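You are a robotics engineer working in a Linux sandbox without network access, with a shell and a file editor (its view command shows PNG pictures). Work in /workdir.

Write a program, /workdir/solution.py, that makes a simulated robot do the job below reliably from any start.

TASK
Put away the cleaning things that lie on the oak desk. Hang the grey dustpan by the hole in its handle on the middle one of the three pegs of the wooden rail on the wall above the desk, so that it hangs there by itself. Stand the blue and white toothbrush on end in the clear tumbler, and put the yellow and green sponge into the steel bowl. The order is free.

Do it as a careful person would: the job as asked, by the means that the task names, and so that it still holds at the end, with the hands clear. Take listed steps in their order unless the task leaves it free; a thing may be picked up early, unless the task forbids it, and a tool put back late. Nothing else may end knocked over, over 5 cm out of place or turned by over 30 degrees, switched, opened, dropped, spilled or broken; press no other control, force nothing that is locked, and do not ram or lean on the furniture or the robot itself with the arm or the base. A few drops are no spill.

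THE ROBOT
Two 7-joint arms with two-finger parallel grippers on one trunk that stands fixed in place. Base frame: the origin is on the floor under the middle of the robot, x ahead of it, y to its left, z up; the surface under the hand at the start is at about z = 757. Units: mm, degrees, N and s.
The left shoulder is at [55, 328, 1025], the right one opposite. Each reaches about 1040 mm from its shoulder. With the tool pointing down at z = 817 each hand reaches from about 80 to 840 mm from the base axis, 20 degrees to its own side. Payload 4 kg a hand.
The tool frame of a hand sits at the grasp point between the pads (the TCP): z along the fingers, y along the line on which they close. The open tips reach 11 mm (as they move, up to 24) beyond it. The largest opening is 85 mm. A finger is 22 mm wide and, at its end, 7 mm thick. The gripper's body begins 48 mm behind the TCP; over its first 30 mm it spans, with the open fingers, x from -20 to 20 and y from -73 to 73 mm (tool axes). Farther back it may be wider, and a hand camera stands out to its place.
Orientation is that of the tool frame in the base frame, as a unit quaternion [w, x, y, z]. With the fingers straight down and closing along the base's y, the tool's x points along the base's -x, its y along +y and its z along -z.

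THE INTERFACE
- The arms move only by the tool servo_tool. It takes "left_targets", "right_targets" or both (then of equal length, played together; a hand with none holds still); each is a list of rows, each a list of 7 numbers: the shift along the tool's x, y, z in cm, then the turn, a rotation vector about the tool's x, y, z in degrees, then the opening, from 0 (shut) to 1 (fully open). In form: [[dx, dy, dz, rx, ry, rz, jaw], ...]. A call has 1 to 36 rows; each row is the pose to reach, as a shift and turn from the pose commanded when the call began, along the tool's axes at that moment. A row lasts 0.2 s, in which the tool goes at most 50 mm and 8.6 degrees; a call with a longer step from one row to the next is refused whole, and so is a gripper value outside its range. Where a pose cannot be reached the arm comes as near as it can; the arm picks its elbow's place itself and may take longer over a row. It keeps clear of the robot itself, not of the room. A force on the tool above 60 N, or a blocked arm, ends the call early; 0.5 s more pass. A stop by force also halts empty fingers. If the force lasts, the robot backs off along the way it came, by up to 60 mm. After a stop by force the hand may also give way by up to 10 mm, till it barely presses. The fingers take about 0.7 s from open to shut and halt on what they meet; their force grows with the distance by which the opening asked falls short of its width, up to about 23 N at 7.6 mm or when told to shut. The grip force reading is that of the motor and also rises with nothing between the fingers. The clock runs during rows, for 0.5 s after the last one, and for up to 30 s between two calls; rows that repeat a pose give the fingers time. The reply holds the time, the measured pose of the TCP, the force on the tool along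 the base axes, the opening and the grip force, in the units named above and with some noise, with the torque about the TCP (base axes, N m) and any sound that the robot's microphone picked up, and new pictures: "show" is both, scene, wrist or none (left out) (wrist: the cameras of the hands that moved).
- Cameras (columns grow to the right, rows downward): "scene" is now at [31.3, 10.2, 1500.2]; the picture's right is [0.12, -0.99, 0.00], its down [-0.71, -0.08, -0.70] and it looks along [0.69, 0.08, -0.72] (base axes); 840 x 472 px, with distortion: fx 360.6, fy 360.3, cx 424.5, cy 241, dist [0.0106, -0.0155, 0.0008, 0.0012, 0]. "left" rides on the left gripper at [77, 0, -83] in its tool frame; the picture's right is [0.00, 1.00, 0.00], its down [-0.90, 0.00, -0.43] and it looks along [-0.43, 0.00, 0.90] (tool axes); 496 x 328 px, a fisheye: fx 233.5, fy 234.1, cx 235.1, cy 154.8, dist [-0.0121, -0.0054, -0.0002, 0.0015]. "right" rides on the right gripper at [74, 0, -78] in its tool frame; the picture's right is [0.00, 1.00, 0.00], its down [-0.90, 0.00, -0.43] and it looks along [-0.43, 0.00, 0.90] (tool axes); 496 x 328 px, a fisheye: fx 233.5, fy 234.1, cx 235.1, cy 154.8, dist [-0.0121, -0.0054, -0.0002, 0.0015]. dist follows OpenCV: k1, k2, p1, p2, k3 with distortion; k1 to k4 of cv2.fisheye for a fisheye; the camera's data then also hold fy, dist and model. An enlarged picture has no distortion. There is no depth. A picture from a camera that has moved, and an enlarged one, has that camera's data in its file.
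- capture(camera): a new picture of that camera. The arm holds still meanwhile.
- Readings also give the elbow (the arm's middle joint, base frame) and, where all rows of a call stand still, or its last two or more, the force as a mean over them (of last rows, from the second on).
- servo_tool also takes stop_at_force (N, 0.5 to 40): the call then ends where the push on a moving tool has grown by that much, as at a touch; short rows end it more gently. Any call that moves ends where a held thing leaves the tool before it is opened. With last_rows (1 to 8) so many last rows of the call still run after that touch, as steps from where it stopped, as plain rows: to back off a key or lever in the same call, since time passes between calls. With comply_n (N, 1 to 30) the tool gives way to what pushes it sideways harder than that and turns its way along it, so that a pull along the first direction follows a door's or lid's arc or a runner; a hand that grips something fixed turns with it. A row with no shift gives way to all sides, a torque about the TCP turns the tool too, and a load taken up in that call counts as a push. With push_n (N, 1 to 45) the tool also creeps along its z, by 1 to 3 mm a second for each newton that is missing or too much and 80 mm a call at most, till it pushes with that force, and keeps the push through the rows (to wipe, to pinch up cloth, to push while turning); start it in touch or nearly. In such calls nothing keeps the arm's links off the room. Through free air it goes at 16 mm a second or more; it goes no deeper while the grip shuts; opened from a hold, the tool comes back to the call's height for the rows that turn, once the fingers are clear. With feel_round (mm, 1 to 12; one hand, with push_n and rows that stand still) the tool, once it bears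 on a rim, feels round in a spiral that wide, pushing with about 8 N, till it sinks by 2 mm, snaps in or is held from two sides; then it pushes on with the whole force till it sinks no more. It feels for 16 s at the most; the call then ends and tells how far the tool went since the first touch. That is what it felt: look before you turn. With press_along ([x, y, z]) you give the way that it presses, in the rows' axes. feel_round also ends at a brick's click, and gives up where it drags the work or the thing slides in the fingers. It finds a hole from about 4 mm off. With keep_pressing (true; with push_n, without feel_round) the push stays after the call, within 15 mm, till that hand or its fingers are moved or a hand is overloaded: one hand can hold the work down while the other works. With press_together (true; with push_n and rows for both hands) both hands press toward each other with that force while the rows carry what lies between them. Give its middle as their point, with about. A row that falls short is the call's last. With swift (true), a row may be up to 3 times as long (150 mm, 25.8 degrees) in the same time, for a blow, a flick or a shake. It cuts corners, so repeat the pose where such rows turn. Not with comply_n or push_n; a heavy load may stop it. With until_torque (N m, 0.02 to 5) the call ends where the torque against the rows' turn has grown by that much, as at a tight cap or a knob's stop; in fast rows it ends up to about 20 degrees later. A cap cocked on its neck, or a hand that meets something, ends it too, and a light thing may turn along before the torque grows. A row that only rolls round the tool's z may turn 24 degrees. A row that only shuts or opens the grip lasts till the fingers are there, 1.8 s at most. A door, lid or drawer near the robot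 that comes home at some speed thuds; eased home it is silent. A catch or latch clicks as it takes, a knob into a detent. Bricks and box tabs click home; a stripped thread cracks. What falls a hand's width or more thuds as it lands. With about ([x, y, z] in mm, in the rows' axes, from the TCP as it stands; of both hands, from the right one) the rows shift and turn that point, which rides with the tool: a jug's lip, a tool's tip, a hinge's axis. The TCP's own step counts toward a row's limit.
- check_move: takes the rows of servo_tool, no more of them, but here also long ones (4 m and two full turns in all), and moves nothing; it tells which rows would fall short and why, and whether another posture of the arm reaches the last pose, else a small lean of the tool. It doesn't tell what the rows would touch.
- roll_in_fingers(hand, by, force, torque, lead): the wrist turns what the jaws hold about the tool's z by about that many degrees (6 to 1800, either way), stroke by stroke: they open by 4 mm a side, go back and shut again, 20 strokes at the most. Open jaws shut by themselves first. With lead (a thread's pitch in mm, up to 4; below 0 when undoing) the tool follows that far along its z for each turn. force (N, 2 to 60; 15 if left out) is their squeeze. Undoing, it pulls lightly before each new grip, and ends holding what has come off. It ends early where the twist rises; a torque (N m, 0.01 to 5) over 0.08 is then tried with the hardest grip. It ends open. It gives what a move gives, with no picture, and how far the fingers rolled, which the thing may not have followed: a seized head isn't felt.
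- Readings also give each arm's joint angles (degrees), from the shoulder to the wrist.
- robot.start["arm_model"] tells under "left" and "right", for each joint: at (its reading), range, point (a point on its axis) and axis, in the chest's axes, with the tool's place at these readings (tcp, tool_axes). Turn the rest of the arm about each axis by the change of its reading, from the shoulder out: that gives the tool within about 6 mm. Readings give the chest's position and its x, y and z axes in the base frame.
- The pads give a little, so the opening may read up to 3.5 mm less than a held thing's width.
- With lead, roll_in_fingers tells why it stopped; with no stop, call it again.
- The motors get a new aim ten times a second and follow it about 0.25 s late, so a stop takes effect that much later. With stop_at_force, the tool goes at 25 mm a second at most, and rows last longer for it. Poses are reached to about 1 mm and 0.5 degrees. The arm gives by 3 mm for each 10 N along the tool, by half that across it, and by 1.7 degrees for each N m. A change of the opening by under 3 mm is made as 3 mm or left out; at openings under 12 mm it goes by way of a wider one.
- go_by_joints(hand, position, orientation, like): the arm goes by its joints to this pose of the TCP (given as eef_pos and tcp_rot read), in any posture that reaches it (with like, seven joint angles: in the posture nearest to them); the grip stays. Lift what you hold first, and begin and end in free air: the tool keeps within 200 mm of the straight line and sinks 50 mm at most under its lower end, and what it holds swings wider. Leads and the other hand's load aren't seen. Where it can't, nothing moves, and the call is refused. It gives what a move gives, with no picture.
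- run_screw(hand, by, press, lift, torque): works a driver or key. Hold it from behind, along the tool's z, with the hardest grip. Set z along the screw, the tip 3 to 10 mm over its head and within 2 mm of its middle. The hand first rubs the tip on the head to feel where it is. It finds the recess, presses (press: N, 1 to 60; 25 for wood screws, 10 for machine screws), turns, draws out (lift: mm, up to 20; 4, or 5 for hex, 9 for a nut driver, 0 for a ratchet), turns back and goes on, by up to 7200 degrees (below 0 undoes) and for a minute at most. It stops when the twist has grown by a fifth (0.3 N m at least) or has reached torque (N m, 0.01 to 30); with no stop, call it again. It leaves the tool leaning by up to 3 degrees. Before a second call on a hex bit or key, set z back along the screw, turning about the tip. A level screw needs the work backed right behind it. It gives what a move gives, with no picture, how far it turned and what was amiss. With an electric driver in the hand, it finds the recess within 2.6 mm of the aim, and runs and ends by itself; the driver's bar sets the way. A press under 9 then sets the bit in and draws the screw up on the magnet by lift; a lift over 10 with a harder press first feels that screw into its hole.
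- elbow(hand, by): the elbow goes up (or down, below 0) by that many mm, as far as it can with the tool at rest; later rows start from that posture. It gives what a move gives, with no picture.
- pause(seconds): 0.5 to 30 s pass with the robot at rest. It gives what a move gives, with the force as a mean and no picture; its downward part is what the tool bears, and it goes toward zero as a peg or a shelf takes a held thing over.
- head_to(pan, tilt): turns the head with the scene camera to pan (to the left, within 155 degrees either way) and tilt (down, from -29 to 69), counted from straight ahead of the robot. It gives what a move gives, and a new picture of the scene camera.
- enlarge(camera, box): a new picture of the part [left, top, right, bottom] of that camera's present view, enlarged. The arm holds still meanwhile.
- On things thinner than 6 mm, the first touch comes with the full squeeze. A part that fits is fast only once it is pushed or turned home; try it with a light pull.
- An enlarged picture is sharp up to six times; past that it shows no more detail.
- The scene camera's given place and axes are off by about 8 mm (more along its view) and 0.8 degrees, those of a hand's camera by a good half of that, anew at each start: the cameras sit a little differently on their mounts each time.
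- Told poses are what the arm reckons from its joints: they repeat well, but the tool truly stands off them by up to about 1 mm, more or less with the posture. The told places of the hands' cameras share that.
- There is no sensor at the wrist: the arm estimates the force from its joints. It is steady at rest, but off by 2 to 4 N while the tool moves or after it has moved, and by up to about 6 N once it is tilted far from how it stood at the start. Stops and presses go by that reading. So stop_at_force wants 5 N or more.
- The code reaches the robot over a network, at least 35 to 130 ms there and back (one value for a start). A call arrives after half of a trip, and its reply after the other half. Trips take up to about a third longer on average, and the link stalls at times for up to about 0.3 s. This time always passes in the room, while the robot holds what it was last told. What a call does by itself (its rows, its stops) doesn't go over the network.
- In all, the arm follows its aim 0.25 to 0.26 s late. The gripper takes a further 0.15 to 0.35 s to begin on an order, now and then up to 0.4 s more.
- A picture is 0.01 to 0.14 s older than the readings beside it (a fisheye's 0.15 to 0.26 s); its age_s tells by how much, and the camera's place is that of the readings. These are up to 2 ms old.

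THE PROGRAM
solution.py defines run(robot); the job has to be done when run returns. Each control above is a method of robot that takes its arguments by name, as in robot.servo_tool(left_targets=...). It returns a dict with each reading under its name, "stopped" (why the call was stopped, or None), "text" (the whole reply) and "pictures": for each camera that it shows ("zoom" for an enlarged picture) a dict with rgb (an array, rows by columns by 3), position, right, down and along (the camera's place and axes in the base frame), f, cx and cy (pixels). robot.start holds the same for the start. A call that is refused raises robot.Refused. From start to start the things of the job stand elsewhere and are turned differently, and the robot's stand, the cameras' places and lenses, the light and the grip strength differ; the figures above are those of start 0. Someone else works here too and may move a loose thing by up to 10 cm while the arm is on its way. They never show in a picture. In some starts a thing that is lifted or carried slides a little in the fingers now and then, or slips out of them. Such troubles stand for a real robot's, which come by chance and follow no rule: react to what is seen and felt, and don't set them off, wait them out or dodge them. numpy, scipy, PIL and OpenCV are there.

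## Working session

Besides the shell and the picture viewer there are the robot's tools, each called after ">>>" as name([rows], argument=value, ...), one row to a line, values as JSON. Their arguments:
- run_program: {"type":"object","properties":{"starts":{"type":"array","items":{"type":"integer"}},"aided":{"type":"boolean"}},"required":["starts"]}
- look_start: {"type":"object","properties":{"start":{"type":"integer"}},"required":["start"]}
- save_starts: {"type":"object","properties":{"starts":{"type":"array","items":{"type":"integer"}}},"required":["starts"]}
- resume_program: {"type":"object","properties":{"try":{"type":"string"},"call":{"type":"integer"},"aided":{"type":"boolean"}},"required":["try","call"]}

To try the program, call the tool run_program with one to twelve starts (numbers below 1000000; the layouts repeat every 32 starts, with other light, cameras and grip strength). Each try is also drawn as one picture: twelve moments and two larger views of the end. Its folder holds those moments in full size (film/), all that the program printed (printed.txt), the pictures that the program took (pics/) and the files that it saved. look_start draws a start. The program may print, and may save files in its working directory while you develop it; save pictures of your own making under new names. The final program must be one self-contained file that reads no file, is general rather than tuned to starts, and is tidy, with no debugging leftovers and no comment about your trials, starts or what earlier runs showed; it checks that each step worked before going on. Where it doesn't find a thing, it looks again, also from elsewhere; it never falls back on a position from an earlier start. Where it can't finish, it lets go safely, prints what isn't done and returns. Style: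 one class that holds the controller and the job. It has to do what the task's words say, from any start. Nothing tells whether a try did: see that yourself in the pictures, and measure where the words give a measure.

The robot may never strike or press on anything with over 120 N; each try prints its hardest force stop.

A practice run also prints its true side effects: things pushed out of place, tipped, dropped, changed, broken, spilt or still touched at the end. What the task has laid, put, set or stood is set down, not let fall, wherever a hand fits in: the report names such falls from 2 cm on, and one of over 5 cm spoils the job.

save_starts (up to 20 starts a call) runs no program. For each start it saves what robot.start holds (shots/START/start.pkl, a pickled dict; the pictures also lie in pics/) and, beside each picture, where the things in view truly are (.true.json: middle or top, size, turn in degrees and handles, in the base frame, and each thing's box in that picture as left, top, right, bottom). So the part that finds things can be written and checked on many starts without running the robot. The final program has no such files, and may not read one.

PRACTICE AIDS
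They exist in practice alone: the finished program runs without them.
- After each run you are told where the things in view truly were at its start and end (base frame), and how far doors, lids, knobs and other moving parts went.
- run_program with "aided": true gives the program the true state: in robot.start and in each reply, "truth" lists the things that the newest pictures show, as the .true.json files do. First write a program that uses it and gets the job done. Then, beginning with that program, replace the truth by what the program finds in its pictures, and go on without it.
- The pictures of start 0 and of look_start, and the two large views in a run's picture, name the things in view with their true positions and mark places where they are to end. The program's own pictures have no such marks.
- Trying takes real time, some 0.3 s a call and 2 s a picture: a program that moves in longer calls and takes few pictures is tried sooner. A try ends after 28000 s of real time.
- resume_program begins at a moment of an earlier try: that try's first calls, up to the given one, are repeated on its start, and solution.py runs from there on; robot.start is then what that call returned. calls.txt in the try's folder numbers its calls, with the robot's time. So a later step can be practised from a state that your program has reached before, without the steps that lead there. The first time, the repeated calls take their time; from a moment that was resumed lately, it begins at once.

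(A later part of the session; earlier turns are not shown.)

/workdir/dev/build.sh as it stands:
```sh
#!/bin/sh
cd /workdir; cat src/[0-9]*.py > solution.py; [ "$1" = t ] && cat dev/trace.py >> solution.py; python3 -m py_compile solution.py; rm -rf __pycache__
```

```bash
cd /workdir && cat src/30_looking.py src/40_job.py src/90_run.py
```

```text
    # ------------------------------------------------------------------ looking

    def view(self, camera, picture):
        if camera == "scene":
            return make_view(picture, self.oak[camera], 0.0 if self.head_error is None else self.head_error)
        return make_view(picture, self.oak[camera], self.pose(camera)[1] @ self.mount[camera])

    def look(self, camera):
        return self.view(camera, self.call("capture", camera=camera)["pictures"][camera])

    def glance(self, pan=5, tilt=52):
        return self.view("scene", self.call("head_to", pan=pan, tilt=tilt)["pictures"]["scene"])

    def zoom(self, hand, point, half=65):
        """An enlarged view of a point from a hand's camera."""
        view, first_pose = self.lens[hand]
        position, axes = self.pose(hand)
        pixel = project(view, moved(first_pose, (point - position) @ axes)[0])
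        middle = np.clip(pixel, half, np.subtract(view.tint.shape[1::-1], half)).astype(int)
        box = np.r_[middle - half, middle + half].tolist()
        return self.view(hand, self.call("enlarge", camera=hand, box=box)["pictures"]["zoom"])

    def spot(self, view, name):
        """Look for a thing all over the desk; True if it is found."""
        search = SEARCHES[name]
        quality, thing = search.find(view, DESK_MIDDLE, DESK_REACH, search.far_scale)
        if quality >= search.far_quality:
            self.things[name] = thing
        return quality >= search.far_quality

    def locate(self, camera, name):
        """Look for a thing round the place where it was last seen."""
        search, last = SEARCHES[name], self.things[name]
        middle = last.xy + search.ahead * towards(last.heading)[:2]
        quality, thing = search.find(self.look(camera), middle, np.full(2, 150 + search.ahead), search.near_scale)
        as_expected = np.linalg.norm(thing.xy - last.xy) < 10
        if quality < search.near_quality * (0.5 if as_expected else 1):
            raise RuntimeError(f"the {name} isn't where it was")
        self.things[name] = thing
        return thing

    def survey(self, *wanted):
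        """With the hands out of the view, find the things and the clutter, and tell which things were seen.

        Wanted ones that don't show are searched for from elsewhere.
        """
        for hand in SHOULDER:
            self.rest(hand)
        view = self.glance()
        seen = [name for name in SEARCHES if name not in self.done and self.spot(view, name)]
        chart = make_chart(view, DESK_MIDDLE, DESK_REACH, 5, 0)
        bare = (np.hypot(chart.red, chart.blue) < 0.09) & (chart.light > -1.2)
        cells = np.c_[chart.corner + chart.scale * np.argwhere(~bare)[:, ::-1], np.full((~bare).sum(), DESK)]
        for share in np.linspace(0, 0.25, 11):
            sighted = cells + share * (view.eye - cells)
            cells = cells[(self.gaps(sighted)[1:] > 12).all(axis=0)]
        self.clutter = KDTree(cells[:, :2])
        for name in wanted:
            if name not in seen:
                self.search(name)
        return seen

    def search(self, name):
        """Look for a thing with the head turned aside, then with the hands from above."""
        if any(self.spot(self.glance(pan, 58), name) for pan in (30, -20)):
            return
        for x, y in product((420, 620), (400, 150, -100)):
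            hand = self.reach(["left" if y > 0 else "right"], looking_down(above_desk((x, y), 300)))
            if self.spot(self.look(hand), name):
                return
        raise RuntimeError(f"the {name} isn't to be seen")

    def align_head(self):
        """Learn how far the head's camera is off, from where it and a hand's camera see the tumbler."""
        self.survey("tumbler")
        hand = self.reach(SHOULDER, looking_down(above_desk(self.things["tumbler"].xy, 210)))
        by_hand = self.locate(hand, "tumbler")
        self.rest(hand)
        self.glance()
        error = by_hand.xy - self.locate("scene", "tumbler").xy
        if np.linalg.norm(error) > 45:
            raise RuntimeError("head and hand don't agree on the tumbler")
        self.head_error = np.r_[error, 0]

    def find_peg(self):
        """Find the rail with the head, then the middle peg's tip with the right hand's camera from both sides."""
        for pan in (-12, -35, 12, 35):
            quality, rail = find_rail(self.glance(pan, 20), np.array([1000.0, 0.0, 1250.0]), (900, 400), 1.5)
            if quality > 0.7:
                break
        else:
            raise RuntimeError("the rail isn't to be seen")
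        self.wall = rail[0]
        outward = -PEG_LENGTH * PEG_AXES[:, 2]
        self.reach(["right"], [moved((rail + outward, PEG_AXES), (-45, 0, -90))], flips=[True], swivels=[-15])
        quality, rail = find_rail(self.look("right"), rail, (300, 110), 0.7)
        if quality < 0.7:
            raise RuntimeError("the hand's camera doesn't find the rail")
        self.wall = rail[0]
        eyes, lines = [], []
        for side in (-24, 24):
            self.glide("right", moved((rail + outward, PEG_AXES), (-HAND_CAMERA[0], side, -20)))
            self.call("pause", seconds=0.5)
            view = self.zoom("right", rail + outward)
            quality, line = find_peg_tip(view, rail + outward)
            if quality < 0.55:
                raise RuntimeError("the middle peg isn't to be seen")
            eyes.append(view.eye)
            lines.append(line)
        tip, miss = crossing(np.array(eyes), lines)
        self.glide("right", moved((tip, PEG_AXES), (-HAND_CAMERA[0], 0, -90)))
        if miss > 1.2 or np.linalg.norm(tip - rail - outward) > 15:
            raise RuntimeError("the two views don't agree on the peg")
        self.peg_tip = tip

    # ------------------------------------------------------------------ taking and letting go

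    def approach(self, name, grasps, opening, hands, **posture):
        """Bring a hand over a thing, following it till it lies where expected: (hand, pose of the grasp).

        Hands and grasps come in order of preference.
        """
        looking = None
        for _ in range(6):
            options = []
            for hand, (rank, grasp) in product(hands, enumerate(grasps(self.things[name]))):
                plan = self.plan(hand, [raised(grasp, HOVER), grasp], **posture)
                points = self.swept([raised(grasp, HOVER / 2), grasp], opening)
                room = self.gaps(points, [name]).min()
                if plan and room > 3:
                    tightness = max(0, 15 - room) + max(0, 8 - self.clutter_gap(points))
                    cost = plan[0] + 200 * hands.index(hand) + 10 * rank + 25 * tightness
                    options.append((cost, hand, grasp, plan[1][0]))
            if not options:
                raise RuntimeError(f"no hand can get at the {name}")
            _, hand, grasp, joints = min(options, key=lambda option: option[0])
            here, hover = self.pose(hand), raised(grasp, HOVER)
            if hand == looking and np.linalg.norm(here[0] - hover[0]) < 15 and np.linalg.norm(bend(here, hover)) < 10:
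                self.taken_from[hand] = grasp, joints
                self.set_jaws(hand, opening)
                return hand, grasp
            self.rest(OTHER[hand])
            self.set_jaws(hand, FULL_OPENING)
            self.travel(hand, hover, joints)
            self.locate(hand, name)
            looking = hand
        raise RuntimeError(f"the {name} doesn't stay in its place")

    def descend(self, hand, pose):
        """Come down on a pose from straight above; nothing may be in the way."""
        self.glide(hand, raised(pose, 45))
        if self.glide(hand, pose, touch=9) and self.pose(hand)[0][2] > pose[0][2] + 4:
            raise RuntimeError("something is in the fingers' way")

    def grip(self, hand, name, opening, widths, load):
        self.set_jaws(hand, opening)
        if not (self.holds(hand) and widths[0] < self.width(hand) < widths[1]):
            self.set_jaws(hand, min(self.width(hand) + 25, FULL_OPENING))
            raise RuntimeError(f"the fingers missed the {name}")
        self.load[hand] = load
        del self.things[name]

    def release(self, hand, opening, away):
        """Open, and draw the hand back along its own axes."""
        self.set_jaws(hand, opening)
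        self.load[hand] = NO_LOAD
        self.glide(hand, moved(self.pose(hand), away))

    def let_go(self, hand):
        """Set down what the hand still holds where it was taken, and bring the hand clear."""
        if self.holds(hand):
            grasp, joints = self.taken_from[hand]
            if np.linalg.norm(self.pose(hand)[0] - grasp[0]) > HOVER:
                self.travel(hand, raised(grasp, HOVER), joints)
            self.glide(hand, raised(grasp, -2), touch=6)
            self.set_jaws(hand, min(self.width(hand) + 25, FULL_OPENING))
        self.load[hand] = NO_LOAD
        here = self.pose(hand)
        if (self.gaps(self.swept([here], self.opening[hand]))[1:] < 0).any():
            self.glide(hand, raised(here, 2 * HOVER))
        elif here[0][2] < DESK + 75:
            self.glide(hand, raised(here, HOVER))
        self.rest(hand)
        self.set_jaws(hand, FULL_OPENING)

    # ------------------------------------------------------------------ the sponge

    def stow_sponge(self):
        def grasps(sponge):
            along = towards(sponge.heading)
            return [(above_desk(sponge.xy - side * shift * along[:2], sponge.size[2] - 8 + abs(lean) / 3),
                     turn(along, lean) @ aim(-Z, side * along))
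                    for lean in (0, -14, 14) for shift in (8, 20) for side in (1, -1)]

        self.survey("sponge", "bowl")
        bowl = self.things["bowl"]
        if np.linalg.norm(self.things["sponge"].xy - bowl.xy) < BOWL_RADIUS - 40:
            return
        hands = [hand for hand in hands_near(bowl) if self.plan(hand, looking_down(above_desk(bowl.xy, 190))[6:7])]
        hand, grasp = self.approach("sponge", grasps, FULL_OPENING, hands)
        width = self.things["sponge"].size[1]
        self.descend(hand, grasp)
        self.grip(hand, "sponge", 0.72 * width, (0.6 * width, width), SPONGE_LOAD)
        self.glide(hand, raised(grasp, HOVER + 20))
        self.reach([hand], looking_down(above_desk(bowl.xy, 190)))
        for _ in range(4):
            axes = self.pose(hand)[1]
            over = above_desk(self.locate(hand, "bowl").xy - 9 * axes[:2, 0], 190), axes
            if np.linalg.norm(over[0] - self.pose(hand)[0]) < 25:
                break
            self.glide(hand, over)
        self.glide(hand, raised(over, -25), raised(over, -70))
        floor = raised(over, grasp[0][2] - over[0][2])
        self.glide(hand, floor, touch=6)
        if self.pose(hand)[0][2] > floor[0][2] + 20:
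            self.glide(hand, over)
            raise RuntimeError("the sponge met something above the bowl's floor")
        self.release(hand, 75, (0, 0, -150))
        if area_within(self.look(hand), sponginess, self.things["bowl"], BOWL_RADIUS - 40, 40) < 1500:
            raise RuntimeError("the sponge isn't in the bowl")

    # ------------------------------------------------------------------ the toothbrush

    def upright(self, axes, grip, height):
        """The pose that holds the toothbrush, leaning a little, with its foot so high over the tumbler's place."""
        foot = above_desk(self.things["tumbler"].xy - 8 * unit(axes[:2, 2]), height)
        return foot + axes @ (grip, 0, -BRUSH_DEPTH), axes

    def plan_upright(self, hand, grip):
        """(cost, tool axes, joint angles) for the best side from which to lower the toothbrush, or None."""
        options = []
        for heading in (*range(-135, -44, 15), *range(45, 136, 15)):
            axes = aim(towards(heading, 17), Z)
            poses = [self.upright(axes, grip, height) for height in (120, 60, TUMBLER_FLOOR)]
            plan = self.plan(hand, [*poses, moved(poses[-1], (30, 0, -70))])
            room = self.gaps(self.swept(poses, 40), ["tumbler"]).min()
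            if plan and room > 10:
                in_view = self.sight_gap(hand, plan[1][0], above_desk(self.things["tumbler"].xy, TUMBLER_HEIGHT))
                crossing_over = heading * SHOULDER[hand][1] > 0
                cost = plan[0] + 5 * max(0, 40 - room) + 15 * max(0, 35 - in_view) + 150 * crossing_over
                options.append((cost, axes, plan[1][0]))
        return min(options, key=lambda option: option[0], default=None)

    def take_toothbrush(self):
        """Pinch the neck with the finger tips on the desk, and lift: (hand, distance of the grip from the foot)."""
        def grasps(brush):
            along = towards(brush.heading)
            return [(above_desk(brush.xy + grip * along[:2], 26), aim(-Z, along)) for grip in BRUSH_GRIPS]

        hands = [hand for hand in hands_near(self.things["toothbrush"]) if self.plan_upright(hand, BRUSH_GRIPS[0])]
        hand, grasp = self.approach("toothbrush", grasps, 28, hands)
        grip = np.linalg.norm(grasp[0][:2] - self.things["toothbrush"].xy)
        self.descend(hand, raised(grasp, 3))
        self.call("servo_tool", **{hand + "_targets": [[0, 0, 0, 0, 0, 0, 28 / FULL_OPENING]] * 6}, push_n=6)
        self.grip(hand, "toothbrush", 0, (6, 17), BRUSH_LOAD)
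        self.glide(hand, raised(grasp, HOVER), step=15)
        return hand, grip

    def toothbrush_stands(self):
        """Do the head, and then a hand from above, see the toothbrush's blue inside the tumbler?"""
        def shows(view):
            return area_within(view, blueness, tumbler, TUMBLER_RADIUS, TUMBLER_HEIGHT) > 80

        tumbler = self.things["tumbler"]
        if not shows(self.glance()):
            return False
        hand = self.reach(SHOULDER, looking_down(above_desk(tumbler.xy, 260)))
        return shows(self.look(hand))

    def stand_toothbrush(self):
        self.survey("tumbler")
        if self.toothbrush_stands():
            return
        self.survey("toothbrush")
        hand, grip = self.take_toothbrush()
        plan = self.plan_upright(hand, grip)
        if not plan:
            raise RuntimeError("the hand can't get at the tumbler")
        _, axes, joints = plan
        self.travel(hand, self.upright(axes, grip, 120), joints)
        tumbler = self.locate("scene", "tumbler")
        over, inside, floor = (self.upright(axes, grip, height) for height in (120, 105, TUMBLER_FLOOR - 6))
        try:
            self.glide(hand, over, inside)
            self.glide(hand, floor, touch=5)
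        except RuntimeError:
            if self.holds(hand):
                raise
        if self.holds(hand) and self.pose(hand)[0][2] > floor[0][2] + 40:
            self.glide(hand, over)
            raise RuntimeError("the toothbrush met something above the tumbler's floor")
        self.release(hand, 40, (30, 0, -70))
        self.things["standing toothbrush"] = Thing(tumbler.xy, heading_of(axes[:, 2]))
        self.rest(hand)
        if not self.toothbrush_stands():
            del self.things["standing toothbrush"]
            raise RuntimeError("the toothbrush isn't in the tumbler")

    # ------------------------------------------------------------------ the dustpan

    @staticmethod
    def handle_grasp(pan):
        along = towards(pan.heading)
        return above_desk(pan.xy + PAN_GRIP * along[:2], HANDLE_HEIGHT - 1), aim(-Z, -along)

    def on_peg(self, hole, depth):
        """The pose that holds the hole, given in the tool's axes, in line with the peg and so far past its tip."""
        axes = PEG_AXES @ turn(Y, np.degrees(np.arctan2(hole[2] - self.hole_level, hole[0])))
        return self.peg_tip + depth * PEG_AXES[:, 2] - axes @ hole, axes

    def lift_path(self, grasp):
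        """The way from the desk to the peg.

        The fingers can't hold the dustpan level, so it is first rolled up onto its side, one edge on the desk.
        """
        along = -grasp[1][:, 0]

        def rolled(angle, height):
            return above_desk(grasp[0], height), turn(along, angle) @ grasp[1]

        roll = [rolled(angle, np.dot((HANDLE_HEIGHT - 1, PAN_HALF), towards(angle)[:2]) + min(3, angle / 3))
                for angle in range(0, 66, 5)]
        hanging = above_desk(grasp[0] + 20 * along, 380), aim(towards(heading_of(along) + 80, 15), Z)
        front = moved((self.peg_tip, PEG_AXES), (-PAN_GRIP, 0, -70))
        between = (hanging[0] + front[0]) / 2 * (1, 1, 0) + (0, 30, front[0][2] + 15), aim(towards(45, 10), Z)
        return roll, [rolled(80, 250), hanging, between, front]

    def liftable(self, pan, spare=0):
        """Can the right hand take the dustpan from there to the peg?"""
        grasp = self.handle_grasp(pan)
        if np.linalg.norm(grasp[0] - SHOULDER["right"]) > 735 - spare or not -35 < pan.heading < 20:
            return False
        roll, carry = self.lift_path(grasp)
        return bool(self.plan("right", [raised(grasp, HOVER), grasp], **PAN_POSTURE)) and self.gaps(
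            self.swept(steps(roll + carry[:-1], 25, 8), HANDLE_WIDTH, PAN_LOAD), ["dustpan"]).min() > 8 + spare / 2

    def take_handle(self, hand, grasps, **posture):
        _, grasp = self.approach("dustpan", grasps, 55, [hand], **posture)
        pan = self.things["dustpan"]
        self.descend(hand, grasp)
        self.grip(hand, "dustpan", 0, (18, 27), PAN_LOAD)
        return pan

    def drag_dustpan(self):
        """With the left hand, draw the dustpan over bare desk to the nearest place where it can be lifted."""
        pan = self.take_handle("left", lambda pan: [self.handle_grasp(pan)])
        grasp = self.pose("left")

        def room(poses):
            points = self.swept(poses, HANDLE_WIDTH, PAN_LOAD)
            return np.r_[self.gaps(points).min(axis=1), self.clutter_gap(points)]

        needed = room([grasp]).clip(max=17) - 3
        places = [Thing(grasp[0][:2] + shift - PAN_GRIP * towards(heading)[:2], heading)
                  for shift in block(range(-260, 161, 20), range(-360, 121, 20), [0])[:, :2]
                  for heading in (0, -10, 10, -20, -30)]
        places.sort(key=lambda place: np.linalg.norm(place.xy - pan.xy) + 2 * abs(wrap(place.heading - pan.heading)))
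        for place in places:
            goal = raised(self.handle_grasp(place), 1)
            if (room([goal]) >= needed).all() and self.liftable(place, 15):
                way = steps([grasp, goal], 12, 3)
                if (room(way) >= needed).all() and self.plan("left", way, flips=[self.joints("left")[5] < 0]):
                    break
        else:
            raise RuntimeError("there is no free place to draw the dustpan to")
        try:
            if self.glide("left", goal, touch=12):
                raise RuntimeError("the dustpan caught on something")
        finally:
            self.release("left", 55, (0, 0, -HOVER))
            self.things["dustpan"] = place

    def see_hole(self):
        """Where the hole sits in the tool's axes, from a view of the handle's end against the rail."""
        hole = np.array([PAN_GRIP, 0, self.hole_level])
        for _ in range(5):
            pose = self.on_peg(hole, -32)
            eye, end = moved(pose, HAND_CAMERA)[0], moved(pose, hole + 6 * X)[0]
            foot = self.peg_tip + PEG_LENGTH * PEG_AXES[:, 2]
            behind = eye + (end - eye) * (foot[0] - eye[0]) / (end[0] - eye[0])
            self.glide("right", raised(pose, foot[2] - behind[2]))
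            quality, found = self.measure_hole(hole)
            if quality > 0.75:
                return found
            hole = found if quality > 0.35 else hole - 12 * X
        raise RuntimeError("the dustpan's hole isn't to be seen")

    def measure_hole(self, hole):
        pose = self.pose("right")
        return find_hole(self.zoom("right", moved(pose, hole)[0]), pose, hole)

    def thread_dustpan(self):
        """Put the hole over the peg, and make sure that it is on it."""
        for _ in range(3):
            hole = self.see_hole()
            self.glide("right", self.on_peg(hole, -26), self.on_peg(hole, -20), step=10)
            self.glide("right", self.on_peg(hole, -17), self.on_peg(hole, 34), step=5, touch=7)
            quality, found = self.measure_hole(hole)
            off = (moved(self.pose("right"), found)[0] - self.peg_tip) @ PEG_AXES
            if quality > 0.55 and np.hypot(off[0], off[1]) < 5 and off[2] > 20:
                return
            self.glide("right", self.on_peg(hole, -32), step=8)
        raise RuntimeError("the hole didn't go over the peg")

    def dustpan_hangs(self):
        """Does the right hand's camera, from before the peg, see the handle's end on it?"""
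        hung = moved((self.peg_tip, PEG_AXES), (-PAN_GRIP, 0, 40))
        if np.linalg.norm(self.pose("right")[0] - hung[0]) > 110:
            self.reach(["right"], [moved(hung, (0, 0, -90))], flips=[True], swivels=[-15])
        self.call("pause", seconds=2)
        return find_hole(self.zoom("right", moved(hung, PAN_GRIP * X)[0]), hung, PAN_GRIP * X)[0] > 0.5

    def hang_dustpan(self):
        if self.peg_tip is None:
            self.find_peg()
        if "dustpan" not in self.survey():
            if self.dustpan_hangs():
                return
            self.survey("dustpan")
        if not self.liftable(self.things["dustpan"], 5):
            self.drag_dustpan()
        self.take_handle("right", lambda pan: [self.handle_grasp(pan)] if self.liftable(pan) else [], **PAN_POSTURE)
        quality, hole = self.measure_hole(PAN_GRIP * X)
        self.hole_level = hole[2] if quality > 0.25 else 0.0
        roll, carry = self.lift_path(self.pose("right"))
        try:
            self.glide("right", *roll[1:], spin=3)
            self.glide("right", *carry)
            self.thread_dustpan()
        except RuntimeError:
            if self.holds("right"):
                path = roll + carry
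                nearest = np.argmin([np.linalg.norm(pose[0] - self.pose("right")[0]) for pose in path])
                self.glide("right", *[raised(pose, 4) for pose in path[nearest::-1]], spin=3)
            raise
        self.glide("right", raised(self.pose("right"), -2))
        self.release("right", 55, (0, 0, -80))
        self.wall = self.peg_tip[0] - 20
        if not self.dustpan_hangs():
            raise RuntimeError("the dustpan doesn't hang on the peg")

    # ------------------------------------------------------------------ the job

    def clear_hands(self):
        for hand in SHOULDER:
            for _ in range(2):
                try:
                    self.let_go(hand)
                    break
                except RuntimeError as trouble:
                    print(f"letting go with the {hand} hand: {trouble}")

    def attempt(self, step):
        """Run a step; after trouble, clear the hands. True if it worked."""
        try:
            step()
            return True
        except RuntimeError as trouble:
            print(f"{step.__name__}: {trouble}")
        self.clear_hands()
        return False

    def work(self):
        jobs = {"sponge": self.stow_sponge, "dustpan": self.hang_dustpan, "toothbrush": self.stand_toothbrush}
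        for _ in range(ROUNDS):
            if self.head_error is None and not self.attempt(self.align_head):
                continue
            for name, job in jobs.items():
                if name not in self.done and self.attempt(job):
                    self.done.add(name)
        self.clear_hands()
        left = [name for name in jobs if name not in self.done]
        print(f"Not put away: {', '.join(left)}." if left else "All three things are put away.")


def run(robot):
    Tidier(robot).work()
```

```bash
cd /workdir && dev/build.sh t && cat dev/trace.py && ls runs
```

```text
# ---- dev trace
import time as _t
np.set_printoptions(precision=1, suppress=True, linewidth=200)
_J = [None]
DONE_ = ['sponge', 'dustpan']; WALL_ = 900
RANGE_ = [[-175.0, 175.0], [-126.0, 126.0], [-175.0, 175.0], [2.0, 145.0], [-175.0, 175.0], [-117.0, 117.0], [-175.0, 175.0]]
def _log(*a):
    with open('trace.txt', 'a') as f: print('%5.1f' % _J[0].state['time_s'], *a, file=f)
def _wrapf(name, f, fmt):
    def g(*a, **k):
        t0 = _t.process_time(); r = f(*a, **k); s = fmt(r, *a)
        if s: _log(name, s)
        return r
    return g
for _n, _s in list(SEARCHES.items()):
    SEARCHES[_n] = _s._replace(find=_wrapf(_n[:5], _s.find, lambda r, v, m, reach, sc: None if reach[1] > 600 and r[0] > 0.6 else '%s %.2f %s %.1f' % ('H' if v.eye[2] > 1400 else 'h', r[0], r[1].xy, r[1].heading)))
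find_hole = _wrapf('hole', find_hole, lambda r, *a: '%.2f %s' % r)
find_rail = _wrapf('rail', find_rail, lambda r, *a: '%.2f %s' % r)
crossing = _wrapf('tip', crossing, lambda r, *a: '%s %.2f' % r)
area_within = _wrapf('area', area_within, lambda r, *a: '%.0f' % r)
_init = Tidier.__init__
def _i(s, r):
    _J[0] = s
    resumed = r.start['time_s'] > 0.5
    if resumed:
        st = dict(r.start); st['pictures'] = {}
        for h in SHOULDER: r.servo_tool(**{h + '_targets': [[0, 0, 0, 0, 0, 0, 1]]})
        r.go_by_joints(hand='left', position=[373, 335, 1130], orientation=[0, 0, 1, 0], like=[-107, -15, -82, 90, -15, 92, -156])
        st.update(r.go_by_joints(hand='right', position=[373, -335, 1130], orientation=[0, 0, 1, 0], like=[-107, -17, -80, 90, -17, 93, -152])); st['pictures'] = {}
        r.head_to(pan=6, tilt=46)
        for c in ('left', 'right', 'scene'):
            rep = r.capture(camera=c); pics = rep.pop('pictures'); st.update(rep); st['pictures'][c] = pics[c]
        st.setdefault('arm_model', {'left': {'range': RANGE_}})
        r.start = st
    _init(s, r)
    if resumed: s.done = set(DONE_); s.wall = WALL_
Tidier.__init__ = _i
Tidier.grip = _wrapf('grip', Tidier.grip, lambda r, s, h, n, *a: '%s %s w%.1f f%.0f' % (h[0], s.pose(h)[0], s.width(h), s.state[h + '_grasp_force']))
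_rel = Tidier.release
def _r(s, h, *a): _log('release', h[0], s.pose(h)[0], 'w', s.width(h)); _rel(s, h, *a)
Tidier.release = _r
_g = Tidier.glide
def _gl(s, h, *p, **k):
    r = _g(s, h, *p, **k)
    if k.get('step') in (5, 10): _log('  peg err', (moved(s.pose(h), 76 * X)[0] - moved(p[-1], 76 * X)[0]) @ PEG_AXES, r, s.state[h + '_wrist_force'])
    return r
Tidier.glide = _gl
_at = Tidier.attempt
def _a(s, step):
    r = _at(s, step)
    if not r: _log('after trouble'); print('  at', s.state['time_s'])
    return r
Tidier.attempt = _a
_call = Tidier.call
def _c(s, control, **a):
    def w(t):
        with open('all.txt', 'a') as f: print(t, file=f)
    hand = a.get('hand') or ('left' if 'left_targets' in a else 'right' if 'right_targets' in a else None)
    try:
        r = _call(s, control, **a)
    except RuntimeError as e:
        w('%5.1f REFUSED %s %s from %s' % (s.state['time_s'], control, a if control != 'servo_tool' else '', s.joints(hand) if hand else '')); raise
    if hand:
        w('%5.1f %s %s %s z%s w%.1f g%.0f F%s q%s %s' % (s.state['time_s'], control[:5], hand[0], s.pose(hand)[0], s.pose(hand)[1][:, 2], s.width(hand), s.state[hand + '_grasp_force'], s.state[hand + '_wrist_force'], s.joints(hand).round().astype(int), (r['stopped'] or '')[:60]))
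    else:
        w('%5.1f %s %s' % (s.state['time_s'], control, a.get('camera', '')))
    return r
Tidier.call = _c
003_start17
004_start0
005_start0
006_start7
007_start7
008_start2
009_start1
009_start2
009_start6
010_start6
010_start7
011_start6
011_start7
012_start6
012_start7
013_start12
013_start16
013_start2
013_start26
014_start10
014_start11
014_start13
014_start3
014_start4
014_start5
014_start8
014_start9
015_start3
016_start3
017_start3
018_start3
019_start14
019_start15
019_start17
019_start18
019_start19
019_start20
019_start21
019_start22
019_start23
019_start24
019_start25
019_start27
020_start21
021_start28
021_start29
021_start30
021_start31
021_start32
021_start33
021_start35
021_start36
021_start37
021_start39
021_start40
021_start42
```

>>> run_program(starts=[64,65,66,67,69,71,74,77])

```text
start 64: the program ran to its end; ended at 217 s after 103 calls; force stops 0; side effects: none; picture: runs/022_start64/film.png
truly, at the start (base frame, mm): dustpan middle [642.0, 200.0, 789.0], turned 0.0 degrees; middle peg top [932.0, -150.0, 1226.0], turned -90.0 degrees; toothbrush middle [396.0, 265.0, 765.0], turned 118.0 degrees; tumbler middle [489.0, -1.0, 803.0], turned -45.0 degrees; sponge middle [369.0, 46.0, 773.0]; steel mixing bowl middle [350.0, -230.0, 807.0], turned -90.0 degrees; surface spray bottle trigger middle [437.0, -401.0, 982.0], turned to -0.0 degrees (shut 0.0, open 20.0); soap dispenser pump middle [299.0, -425.0, 915.0], slid to -0.0 (shut 0.0, open 13.0); surface spray bottle middle [450.0, -435.0, 892.0], turned -70.0 degrees; soap dispenser middle [290.0, -430.0, 825.0], turned -150.0 degrees; tail comb middle [295.0, 430.0, 759.0], turned -82.0 degrees; comb middle [280.0, 180.0, 759.0], turned -96.0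 degrees
truly, at the end (base frame, mm): dustpan middle [920.0, -150.0, 1064.0], turned -179.0 degrees; middle peg top [932.0, -150.0, 1226.0], turned -90.0 degrees; toothbrush middle [481.0, 22.0, 847.0], turned 108.0 degrees; tumbler middle [489.0, -1.0, 803.0], turned -45.0 degrees; sponge middle [350.0, -227.0, 778.0]; steel mixing bowl middle [350.0, -230.0, 807.0], turned -90.0 degrees; surface spray bottle trigger middle [437.0, -401.0, 982.0], turned to -0.0 degrees (shut 0.0, open 20.0); soap dispenser pump middle [299.0, -425.0, 915.0], slid to -0.0 (shut 0.0, open 13.0); surface spray bottle middle [450.0, -435.0, 892.0], turned -70.0 degrees; soap dispenser middle [290.0, -430.0, 825.0], turned -150.0 degrees; tail comb middle [295.0, 430.0, 759.0], turned -82.0 degrees
truly, parts that move: surface spray bottle trigger turns from 0 (shut) to 20 (open) degrees: -0 at the start, -0 to -0 on the way, -0 at the end; soap dispenser pump slides from 0 (shut) to 13 (open) mm: -0 at the start, -0 to -0 on the way, -0 at the end; hair dryer switch slides from 0 (shut) to 20 (open) mm: -0 at the start, -0 to -0 on the way, -0 at the end
All three things are put away.

start 65: the program ran to its end; ended at 235 s after 109 calls; force stops 0; side effects: none; picture: runs/022_start65/film.png
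truly, at the start (base frame, mm): dustpan middle [692.0, 150.0, 789.0], turned 0.0 degrees; middle peg top [982.0, -200.0, 1226.0], turned -90.0 degrees; toothbrush middle [490.0, 394.0, 765.0], turned 56.0 degrees; tumbler middle [510.0, -97.0, 803.0], turned 10.0 degrees; sponge middle [420.0, 70.0, 773.0]; steel mixing bowl middle [400.0, -280.0, 807.0], turned -90.0 degrees; surface spray bottle trigger middle [487.0, -451.0, 982.0], turned to -0.0 degrees (shut 0.0, open 20.0); soap dispenser pump middle [349.0, -475.0, 915.0], slid to -0.0 (shut 0.0, open 13.0); surface spray bottle middle [500.0, -485.0, 892.0], turned -70.0 degrees; soap dispenser middle [340.0, -480.0, 825.0], turned -150.0 degrees; tail comb middle [345.0, 380.0, 759.0], turned -82.0 degrees; comb middle [330.0, 130.0, 759.0], turned -96.0 degrees; nail brush middle [340.0, -70.0, 774.0], turned -78.0 degrees
truly, at the end (base frame, mm): dustpan middle [972.0, -200.0, 1064.0], turned -180.0 degrees; middle peg top [982.0, -200.0, 1226.0], turned -90.0 degrees; toothbrush middle [507.0, -121.0, 847.0], turned -102.0 degrees; tumbler middle [510.0, -97.0, 803.0], turned 10.0 degrees; sponge middle [401.0, -278.0, 778.0]; steel mixing bowl middle [400.0, -280.0, 807.0], turned -90.0 degrees; surface spray bottle trigger middle [487.0, -451.0, 982.0], turned to -0.0 degrees (shut 0.0, open 20.0); soap dispenser pump middle [349.0, -475.0, 915.0], slid to -0.0 (shut 0.0, open 13.0); surface spray bottle middle [500.0, -485.0, 892.0], turned -70.0 degrees; soap dispenser middle [340.0, -480.0, 825.0], turned -150.0 degrees; tail comb middle [345.0, 380.0, 759.0], turned -82.0 degrees; nail brush middle [340.0, -70.0, 774.0], turned -78.0 degrees
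truly, parts that move: surface spray bottle trigger turns from 0 (shut) to 20 (open) degrees: -0 at the start, -0 to -0 on the way, -0 at the end; soap dispenser pump slides from 0 (shut) to 13 (open) mm: -0 at the start, -0 to -0 on the way, -0 at the end; hair dryer switch slides from 0 (shut) to 20 (open) mm: -0 at the start, -0 to -0 on the way, -0 at the end
All three things are put away.

start 66: the program ran to its end; ended at 234 s after 106 calls; force stops 0; side effects: none; picture: runs/022_start66/film.png
truly, at the start (base frame, mm): dustpan middle [642.0, 200.0, 789.0], turned 0.0 degrees; middle peg top [932.0, -150.0, 1226.0], turned -90.0 degrees; toothbrush middle [384.0, 370.0, 765.0], turned -106.0 degrees; tumbler middle [397.0, -41.0, 803.0], turned -75.0 degrees; sponge middle [392.0, 125.0, 773.0]; steel mixing bowl middle [350.0, -230.0, 807.0], turned -90.0 degrees; surface spray bottle trigger middle [437.0, -401.0, 982.0], turned to -0.0 degrees (shut 0.0, open 20.0); soap dispenser pump middle [299.0, -425.0, 915.0], slid to -0.0 (shut 0.0, open 13.0); surface spray bottle middle [450.0, -435.0, 892.0], turned -70.0 degrees; soap dispenser middle [290.0, -430.0, 825.0], turned -150.0 degrees; tail comb middle [295.0, 430.0, 759.0], turned -82.0 degrees; comb middle [280.0, 180.0, 759.0], turned -96.0 degrees
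truly, at the end (base frame, mm): dustpan middle [921.0, -150.0, 1064.0], turned -180.0 degrees; middle peg top [932.0, -150.0, 1226.0], turned -90.0 degrees; toothbrush middle [386.0, -63.0, 848.0], turned -118.0 degrees; tumbler middle [397.0, -41.0, 803.0], turned -75.0 degrees; sponge middle [347.0, -229.0, 778.0]; steel mixing bowl middle [350.0, -230.0, 807.0], turned -90.0 degrees; surface spray bottle trigger middle [437.0, -401.0, 982.0], turned to -0.0 degrees (shut 0.0, open 20.0); soap dispenser pump middle [299.0, -425.0, 915.0], slid to -0.0 (shut 0.0, open 13.0); surface spray bottle middle [450.0, -435.0, 892.0], turned -70.0 degrees; soap dispenser middle [290.0, -430.0, 825.0], turned -150.0 degrees; tail comb middle [295.0, 430.0, 759.0], turned -82.0 degrees
truly, parts that move: surface spray bottle trigger turns from 0 (shut) to 20 (open) degrees: -0 at the start, -0 to -0 on the way, -0 at the end; soap dispenser pump slides from 0 (shut) to 13 (open) mm: -0 at the start, -0 to -0 on the way, -0 at the end; hair dryer switch slides from 0 (shut) to 20 (open) mm: -0 at the start, -0 to -0 on the way, -0 at the end
All three things are put away.

start 67: the program ran to its end; ended at 235 s after 100 calls; force stops 0; side effects: none; picture: runs/022_start67/film.png
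truly, at the start (base frame, mm): dustpan middle [692.0, 200.0, 789.0], turned 0.0 degrees; middle peg top [982.0, -150.0, 1226.0], turned -90.0 degrees; toothbrush middle [354.0, 310.0, 765.0], turned -1.0 degrees; tumbler middle [566.0, 7.0, 803.0], turned -126.0 degrees; sponge middle [417.0, 114.0, 773.0]; steel mixing bowl middle [450.0, -220.0, 807.0], turned -91.0 degrees; surface spray bottle trigger middle [487.0, -401.0, 982.0], turned to -0.0 degrees (shut 0.0, open 20.0); soap dispenser pump middle [349.0, -425.0, 915.0], slid to -0.0 (shut 0.0, open 13.0); surface spray bottle middle [500.0, -435.0, 892.0], turned -70.0 degrees; soap dispenser middle [340.0, -430.0, 825.0], turned -150.0 degrees; tail comb middle [345.0, 430.0, 759.0], turned -82.0 degrees; comb middle [330.0, 180.0, 759.0], turned -96.0 degrees
truly, at the end (base frame, mm): dustpan middle [973.0, -150.0, 1064.0], turned -179.0 degrees; middle peg top [982.0, -150.0, 1226.0], turned -90.0 degrees; toothbrush middle [565.0, -18.0, 848.0], turned -88.0 degrees; tumbler middle [566.0, 7.0, 803.0], turned -126.0 degrees; sponge middle [447.0, -218.0, 778.0]; steel mixing bowl middle [450.0, -220.0, 807.0], turned -91.0 degrees; surface spray bottle trigger middle [487.0, -401.0, 982.0], turned to -0.0 degrees (shut 0.0, open 20.0); soap dispenser pump middle [349.0, -425.0, 915.0], slid to -0.0 (shut 0.0, open 13.0); surface spray bottle middle [500.0, -435.0, 892.0], turned -70.0 degrees; soap dispenser middle [340.0, -430.0, 825.0], turned -150.0 degrees; tail comb middle [345.0, 430.0, 759.0], turned -82.0 degrees
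truly, parts that move: surface spray bottle trigger turns from 0 (shut) to 20 (open) degrees: -0 at the start, -0 to -0 on the way, -0 at the end; soap dispenser pump slides from 0 (shut) to 13 (open) mm: -0 at the start, -0 to -0 on the way, -0 at the end; hair dryer switch slides from 0 (shut) to 20 (open) mm: -0 at the start, -0 to -0 on the way, -0 at the end
All three things are put away.

start 69: the program ran to its end; ended at 294 s after 144 calls; force stops 0; side effects: none; picture: runs/022_start69/film.png
truly, at the start (base frame, mm): dustpan middle [642.0, 150.0, 789.0], turned 0.0 degrees; middle peg top [932.0, -200.0, 1226.0], turned -90.0 degrees; toothbrush middle [332.0, 407.0, 765.0], turned -89.0 degrees; tumbler middle [395.0, -88.0, 803.0], turned 4.0 degrees; sponge middle [401.0, 66.0, 773.0]; steel mixing bowl middle [350.0, -280.0, 807.0], turned -90.0 degrees; surface spray bottle trigger middle [437.0, -451.0, 982.0], turned to -0.0 degrees (shut 0.0, open 20.0); soap dispenser pump middle [299.0, -475.0, 915.0], slid to -0.0 (shut 0.0, open 13.0); surface spray bottle middle [450.0, -485.0, 892.0], turned -70.0 degrees; soap dispenser middle [290.0, -480.0, 825.0], turned -150.0 degrees; tail comb middle [295.0, 380.0, 759.0], turned -82.0 degrees; comb middle [280.0, 130.0, 759.0], turned -96.0 degrees; nail brush middle [290.0, -70.0, 774.0], turned -78.0 degrees
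truly, at the end (base frame, mm): dustpan middle [924.0, -200.0, 1064.0], turned 179.0 degrees; middle peg top [932.0, -200.0, 1226.0], turned -90.0 degrees; toothbrush middle [359.0, -208.0, 818.0], turned 47.0 degrees; tumbler middle [395.0, -88.0, 803.0], turned 4.0 degrees; sponge middle [354.0, -288.0, 780.0]; steel mixing bowl middle [350.0, -281.0, 807.0], turned -90.0 degrees; surface spray bottle trigger middle [437.0, -451.0, 982.0], turned to -0.0 degrees (shut 0.0, open 20.0); soap dispenser pump middle [299.0, -475.0, 915.0], slid to -0.0 (shut 0.0, open 13.0); surface spray bottle middle [450.0, -485.0, 892.0], turned -70.0 degrees; soap dispenser middle [290.0, -480.0, 825.0], turned -150.0 degrees; tail comb middle [295.0, 380.0, 759.0], turned -82.0 degrees; nail brush middle [290.0, -70.0, 774.0], turned -78.0 degrees
truly, parts that move: surface spray bottle trigger turns from 0 (shut) to 20 (open) degrees: -0 at the start, -0 to -0 on the way, -0 at the end; soap dispenser pump slides from 0 (shut) to 13 (open) mm: -0 at the start, -0 to -0 on the way, -0 at the end; hair dryer switch slides from 0 (shut) to 20 (open) mm: -0 at the start, -0 to -0 on the way, -0 at the end
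stand_toothbrush: the toothbrush isn't in the tumbler
  at 206.2
stand_toothbrush: no hand can get at the toothbrush
  at 210.8
stand_toothbrush: no hand can get at the toothbrush
  at 216.7
stand_toothbrush: no hand can get at the toothbrush
  at 222.6
stand_toothbrush: no hand can get at the toothbrush
  at 228.5
stand_toothbrush: no hand can get at the toothbrush
  at 234.4
stand_toothbrush: no hand can get at the toothbrush
  at 240.4
stand_toothbrush: no hand can get at the toothbrush
  at 246.4
stand_toothbrush: no hand can get at the toothbrush
  at 252.5
stand_toothbrush: no hand can get at the toothbrush
  at 258.4
stand_toothbrush: no hand can get at the toothbrush
  at 264.3
stand_toothbrush: no hand can get at the toothbrush
  at 270.2
stand_toothbrush: no hand can get at the toothbrush
  at 276.1
stand_toothbrush: no hand can get at the toothbrush
  at 282.1
stand_toothbrush: no hand can get at the toothbrush
  at 288.0
stand_toothbrush: no hand can get at the toothbrush
  at 293.9
Not put away: toothbrush.

start 71: the program ran to its end; ended at 250 s after 113 calls; force stops 0; side effects: spray bottle tipped; spray bottle was pushed out of place; picture: runs/022_start71/film.png
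truly, at the start (base frame, mm): dustpan middle [642.0, 100.0, 789.0], turned 0.0 degrees; middle peg top [932.0, -250.0, 1226.0], turned -90.0 degrees; toothbrush middle [428.0, 340.0, 765.0], turned 59.0 degrees; tumbler middle [455.0, -151.0, 803.0], turned 171.0 degrees; sponge middle [372.0, 70.0, 773.0]; steel mixing bowl middle [350.0, -330.0, 807.0], turned -90.0 degrees; surface spray bottle trigger middle [437.0, -501.0, 982.0], turned to -0.0 degrees (shut 0.0, open 20.0); soap dispenser pump middle [299.0, -525.0, 915.0], slid to -0.0 (shut 0.0, open 13.0); surface spray bottle middle [450.0, -535.0, 892.0], turned -70.0 degrees; tail comb middle [295.0, 330.0, 759.0], turned -82.0 degrees; soap dispenser middle [290.0, -530.0, 825.0], turned -150.0 degrees; nail brush middle [290.0, -120.0, 774.0], turned -78.0 degrees
truly, at the end (base frame, mm): dustpan middle [924.0, -250.0, 1064.0], turned 179.0 degrees; middle peg top [932.0, -250.0, 1226.0], turned -90.0 degrees; toothbrush middle [448.0, -175.0, 848.0], turned -104.0 degrees; tumbler middle [455.0, -151.0, 803.0], turned 171.0 degrees; sponge middle [350.0, -329.0, 778.0]; steel mixing bowl middle [350.0, -330.0, 807.0], turned -90.0 degrees; hair dryer middle [731.0, -262.0, 795.0], turned 15.0 degrees; tail comb middle [295.0, 330.0, 759.0], turned -82.0 degrees; hair dryer cord middle [763.0, -420.0, 764.0]
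truly, parts that move: surface spray bottle trigger turns from 0 (shut) to 20 (open) degrees: -0 at the start, -0 to -0 on the way, -0 at the end; soap dispenser pump slides from 0 (shut) to 13 (open) mm: -0 at the start, -0 to -0 on the way, -0 at the end; hair dryer switch slides from 0 (shut) to 20 (open) mm: -0 at the start, -0 to -0 on the way, -0 at the end
hang_dustpan: stopped in row 28 (right hand): the held thing left the tool; the commanded pose is now the measured one
  at 120.4
letting go with the right hand: no clear way for the right hand
letting go with the right hand: no clear way for the right hand
All three things are put away.

start 74: the program ran to its end; ended at 219 s after 106 calls; force stops 0; side effects: none; picture: runs/022_start74/film.png
truly, at the start (base frame, mm): dustpan middle [692.0, 150.0, 789.0], turned 0.0 degrees; middle peg top [982.0, -200.0, 1226.0], turned -90.0 degrees; toothbrush middle [501.0, 403.0, 765.0], turned 161.0 degrees; tumbler middle [546.0, -28.0, 803.0], turned 88.0 degrees; sponge middle [415.0, 55.0, 773.0]; steel mixing bowl middle [390.0, -284.0, 807.0], turned 2.0 degrees; surface spray bottle trigger middle [487.0, -451.0, 982.0], turned to -0.0 degrees (shut 0.0, open 20.0); soap dispenser pump middle [349.0, -475.0, 915.0], slid to -0.0 (shut 0.0, open 13.0); surface spray bottle middle [500.0, -485.0, 892.0], turned -70.0 degrees; soap dispenser middle [340.0, -480.0, 825.0], turned -150.0 degrees; tail comb middle [345.0, 380.0, 759.0], turned -82.0 degrees; comb middle [330.0, 130.0, 759.0], turned -96.0 degrees; nail brush middle [340.0, -70.0, 774.0], turned -78.0 degrees
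truly, at the end (base frame, mm): dustpan middle [970.0, -200.0, 1064.0], turned -179.0 degrees; middle peg top [982.0, -200.0, 1226.0], turned -90.0 degrees; toothbrush middle [555.0, -51.0, 847.0], turned -74.0 degrees; tumbler middle [546.0, -28.0, 803.0], turned 88.0 degrees; sponge middle [388.0, -281.0, 779.0]; steel mixing bowl middle [390.0, -284.0, 807.0], turned 2.0 degrees; surface spray bottle trigger middle [487.0, -451.0, 982.0], turned to -0.0 degrees (shut 0.0, open 20.0); soap dispenser pump middle [349.0, -475.0, 915.0], slid to -0.0 (shut 0.0, open 13.0); surface spray bottle middle [500.0, -485.0, 892.0], turned -70.0 degrees; soap dispenser middle [340.0, -480.0, 825.0], turned -150.0 degrees; tail comb middle [345.0, 380.0, 759.0], turned -82.0 degrees; nail brush middle [340.0, -70.0, 774.0], turned -78.0 degrees
truly, parts that move: surface spray bottle trigger turns from 0 (shut) to 20 (open) degrees: -0 at the start, -0 to -0 on the way, -0 at the end; soap dispenser pump slides from 0 (shut) to 13 (open) mm: -0 at the start, -0 to -0 on the way, -0 at the end; hair dryer switch slides from 0 (shut) to 20 (open) mm: -0 at the start, -0 to -0 on the way, -0 at the end
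All three things are put away.

start 77: the program ran to its end; ended at 217 s after 102 calls; force stops 0; side effects: none; picture: runs/022_start77/film.png
truly, at the start (base frame, mm): dustpan middle [642.0, 200.0, 789.0], turned 0.0 degrees; middle peg top [932.0, -150.0, 1226.0], turned -90.0 degrees; toothbrush middle [434.0, 498.0, 765.0], turned -10.0 degrees; tumbler middle [393.0, -36.0, 803.0], turned 164.0 degrees; sponge middle [394.0, 124.0, 773.0]; steel mixing bowl middle [313.0, -223.0, 807.0], turned -179.0 degrees; surface spray bottle trigger middle [437.0, -401.0, 982.0], turned to -0.0 degrees (shut 0.0, open 20.0); soap dispenser pump middle [299.0, -425.0, 915.0], slid to -0.0 (shut 0.0, open 13.0); surface spray bottle middle [450.0, -435.0, 892.0], turned -70.0 degrees; soap dispenser middle [290.0, -430.0, 825.0], turned -150.0 degrees; tail comb middle [295.0, 430.0, 759.0], turned -82.0 degrees; comb middle [280.0, 180.0, 759.0], turned -96.0 degrees
truly, at the end (base frame, mm): dustpan middle [921.0, -150.0, 1064.0], turned 179.0 degrees; middle peg top [932.0, -150.0, 1226.0], turned -90.0 degrees; toothbrush middle [381.0, -58.0, 847.0], turned -117.0 degrees; tumbler middle [393.0, -36.0, 803.0], turned 164.0 degrees; sponge middle [313.0, -225.0, 778.0]; steel mixing bowl middle [313.0, -223.0, 807.0], turned -179.0 degrees; surface spray bottle trigger middle [437.0, -401.0, 982.0], turned to -0.0 degrees (shut 0.0, open 20.0); soap dispenser pump middle [299.0, -425.0, 915.0], slid to -0.0 (shut 0.0, open 13.0); surface spray bottle middle [450.0, -435.0, 892.0], turned -70.0 degrees; soap dispenser middle [290.0, -430.0, 825.0], turned -150.0 degrees; tail comb middle [295.0, 430.0, 759.0], turned -82.0 degrees
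truly, parts that move: surface spray bottle trigger turns from 0 (shut) to 20 (open) degrees: -0 at the start, -0 to -0 on the way, -0 at the end; soap dispenser pump slides from 0 (shut) to 13 (open) mm: -0 at the start, -0 to -0 on the way, -0 at the end; hair dryer switch slides from 0 (shut) to 20 (open) mm: -0 at the start, -0 to -0 on the way, -0 at the end
All three things are put away.
```

```bash
cd /workdir/runs && cat 022_start69/trace.txt | head -40; awk '$1>160 && $1<212' 022_start69/all.txt; ls 022_start69/pics | head -80
```

```text
 18.7 tumbl h 0.84 [394.  -92.2] 0.0
 23.6 tumbl H 0.74 [403.5 -97.2] 0.0
 32.1 spong h 1.01 [400.7  61.8] 68.6
 37.4 grip r [403.7  69.7 783.9] w45.2 f8
 43.3 bowl h 0.48 [ 346.2 -279.8] 0.0
 49.5 release r [ 352.3 -271.1  788.2] w 44.9
 53.2 area 7057
 54.7 rail 0.95 [ 934.  -200.9 1240.8]
 64.2 rail 0.96 [ 962.4 -200.9 1226.5]
 69.9 tip [ 895.1 -199.8 1231.1] 0.02
 80.6 bowl H 0.53 [ 344. -285.] 0.0
 86.1 hole 0.32 [2.1 1.  5.9]
 86.1 dustp h 0.85 [484.4 151.2] 0.0
 94.1 grip l [560.3 151.2 805.4] w22.1 f43
 95.5 release l [560.4 131.2 805.4] w 21.8
114.4 hole 0.31 [ 1.9 -0.7 -1.2]
114.4 dustp h 0.83 [479.4 129.5] -0.4
122.2 grip r [555.3 128.2 804.7] w22.1 f43
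122.2 hole 0.42 [75.1 -1.6 -5.5]
138.8 hole 0.80 [74.8 -0.5 -6.6]
140.5   peg err [-0.4 -0.6  0.4] False [-0.7, -0.8, -5.4]
144.4   peg err [ 1.3 -0.1 -0.6] False [-0.6, 0.2, -6.6]
144.4 hole 0.98 [74.9 -0.6 -6.1]
145.8 release r [ 924.7 -200.  1151.3] w 21.8
152.2 hole 0.99 [74.7  1.  -3. ]
160.7 bowl H 0.54 [ 345. -285.] 0.0
163.0 area 0
164.1 bowl H 0.54 [ 345. -285.] 0.0
170.7 tooth h 0.85 [330.1 502.2] -89.3
180.9 grip l [331.6 387.  781.2] w10.9 f42
188.8 tumbl H 0.74 [394.  -92.2] 0.0
194.7 release l [390.6 -98.6 877.9] w 8.5
203.2 area 0
206.2 after trouble
207.3 bowl H 0.50 [ 345. -287.] 0.0
209.6 area 0
210.8 bowl H 0.50 [ 345. -287.] 0.0
210.8 after trouble
213.2 bowl H 0.50 [ 345. -287.] 0.0
215.6 area 0
160.7 head_to 
163.0 head_to 
164.1 head_to 
166.9 servo l [ 400.   470.2 1129.7] z[-0. -0. -1.] w84.7 g0 F[1.7, -0.5, -1.0] q[-22   7   1  83   0  90 143] 
170.7 go_by l [335.5 389.6 842.6] z[ 0.  0. -1.] w84.7 g0 F[1.5, -1.8, -0.4] q[-12  18   1 133   0  30 104] 
170.7 capture left
173.6 servo l [335.8 389.8 842.8] z[ 0.  0. -1.] w27.9 g0 F[1.5, -1.7, -0.4] q[-12  18   1 133   0  30 104] 
174.8 servo l [331.4 387.7 831. ] z[-0.  0. -1.] w27.9 g0 F[0.9, -1.4, -1.6] q[-11  19   1 134  -1  26 102] 
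177.1 servo l [331.5 386.9 786.4] z[-0. -0. -1.] w27.9 g0 F[2.3, -0.8, -0.2] q[-12  27   0 137  -1  16 102] 
178.9 servo l [332.  386.9 780.7] z[ 0.  0. -1.] w27.9 g0 F[3.3, -0.9, 5.0] q[-12  28   0 137  -1  14 102] 
180.9 servo l [331.6 387.  781.2] z[ 0.  0. -1.] w10.9 g42 F[2.0, -0.6, 7.8] q[-12  28   0 137   0  14 102] 
182.8 servo l [332.4 387.2 840.3] z[ 0.  0. -1.] w10.9 g43 F[0.8, -0.2, -1.8] q[-12  18   0 134   0  28 101] 
184.6 go_by l [332.5 387.7 920.8] z[ 0.  0. -1.] w8.8 g41 F[2.4, -0.7, -1.3] q[-13   6   0 126   0  47 101] 
188.8 go_by l [390.7 -97.7 993.1] z[-0.5 -0.8 -0.3] w8.5 g43 F[1.6, -1.8, 0.3] q[ 18  46  -3  93 -70  82 139] 
188.8 capture scene
190.1 servo l [390.7 -97.2 977.4] z[-0.5 -0.8 -0.3] w8.5 g43 F[3.8, -3.4, 0.4] q[ 18  47  -3  93 -70  82 140] 
194.7 servo l [390.6 -98.6 877.9] z[-0.5 -0.8 -0.3] w8.5 g43 F[1.6, -3.7, 2.1] q[ 18  58  -3  93 -71  78 151] 
196.1 servo l [390.7 -98.3 877.4] z[-0.5 -0.8 -0.3] w40.1 g0 F[1.9, -2.8, 0.8] q[ 18  58  -3  93 -71  78 151] 
198.0 servo l [419.6 -47.8 926.8] z[-0.5 -0.8 -0.3] w40.1 g0 F[-0.1, -2.7, -0.1] q[ 13  54   0  91 -66  85 146] 
202.2 go_by l [ 400.2  470.1 1130.3] z[ 0. -0. -1.] w40.1 g0 F[0.6, -3.0, -1.1] q[-19   7   4  83  -1  90 143] 
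203.2 head_to 
204.9 servo l [ 400.3  470.1 1130.2] z[ 0. -0. -1.] w85.3 g0 F[0.7, -3.0, -0.8] q[-19   7   4  83  -1  90 143] 
206.2 servo r [ 399.8 -309.9 1129.9] z[ 0.  0. -1.] w84.7 g0 F[-0.9, -0.3, 0.5] q[ 9  3  6 88  0 89 -3] 
207.3 head_to 
209.6 head_to 
210.8 head_to 
000_left.json
000_left.png
000_right.json
000_right.png
000_scene.json
000_scene.png
004_scene.json
004_scene.png
008_right.json
008_right.png
011_scene.json
011_scene.png
012_scene.json
012_scene.png
013_scene.json
013_scene.png
017_right.json
017_right.png
026_right.json
026_right.png
032_right.json
032_right.png
033_scene.json
033_scene.png
037_right.json
037_right.png
040_zoom.json
040_zoom.png
044_zoom.json
044_zoom.png
049_scene.json
049_scene.png
052_left.json
052_left.png
070_right.json
070_right.png
076_zoom.json
076_zoom.png
083_zoom.json
083_zoom.png
087_zoom.json
087_zoom.png
093_zoom.json
093_zoom.png
096_scene.json
096_scene.png
097_scene.json
097_scene.png
098_scene.json
098_scene.png
101_left.json
101_left.png
112_scene.json
112_scene.png
119_scene.json
119_scene.png
122_scene.json
122_scene.png
123_scene.json
123_scene.png
124_scene.json
124_scene.png
125_scene.json
125_scene.png
126_scene.json
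126_scene.png
127_scene.json
127_scene.png
128_scene.json
128_scene.png
129_scene.json
129_scene.png
130_scene.json
130_scene.png
131_scene.json
131_scene.png
132_scene.json
132_scene.png
133_scene.json
133_scene.png
```

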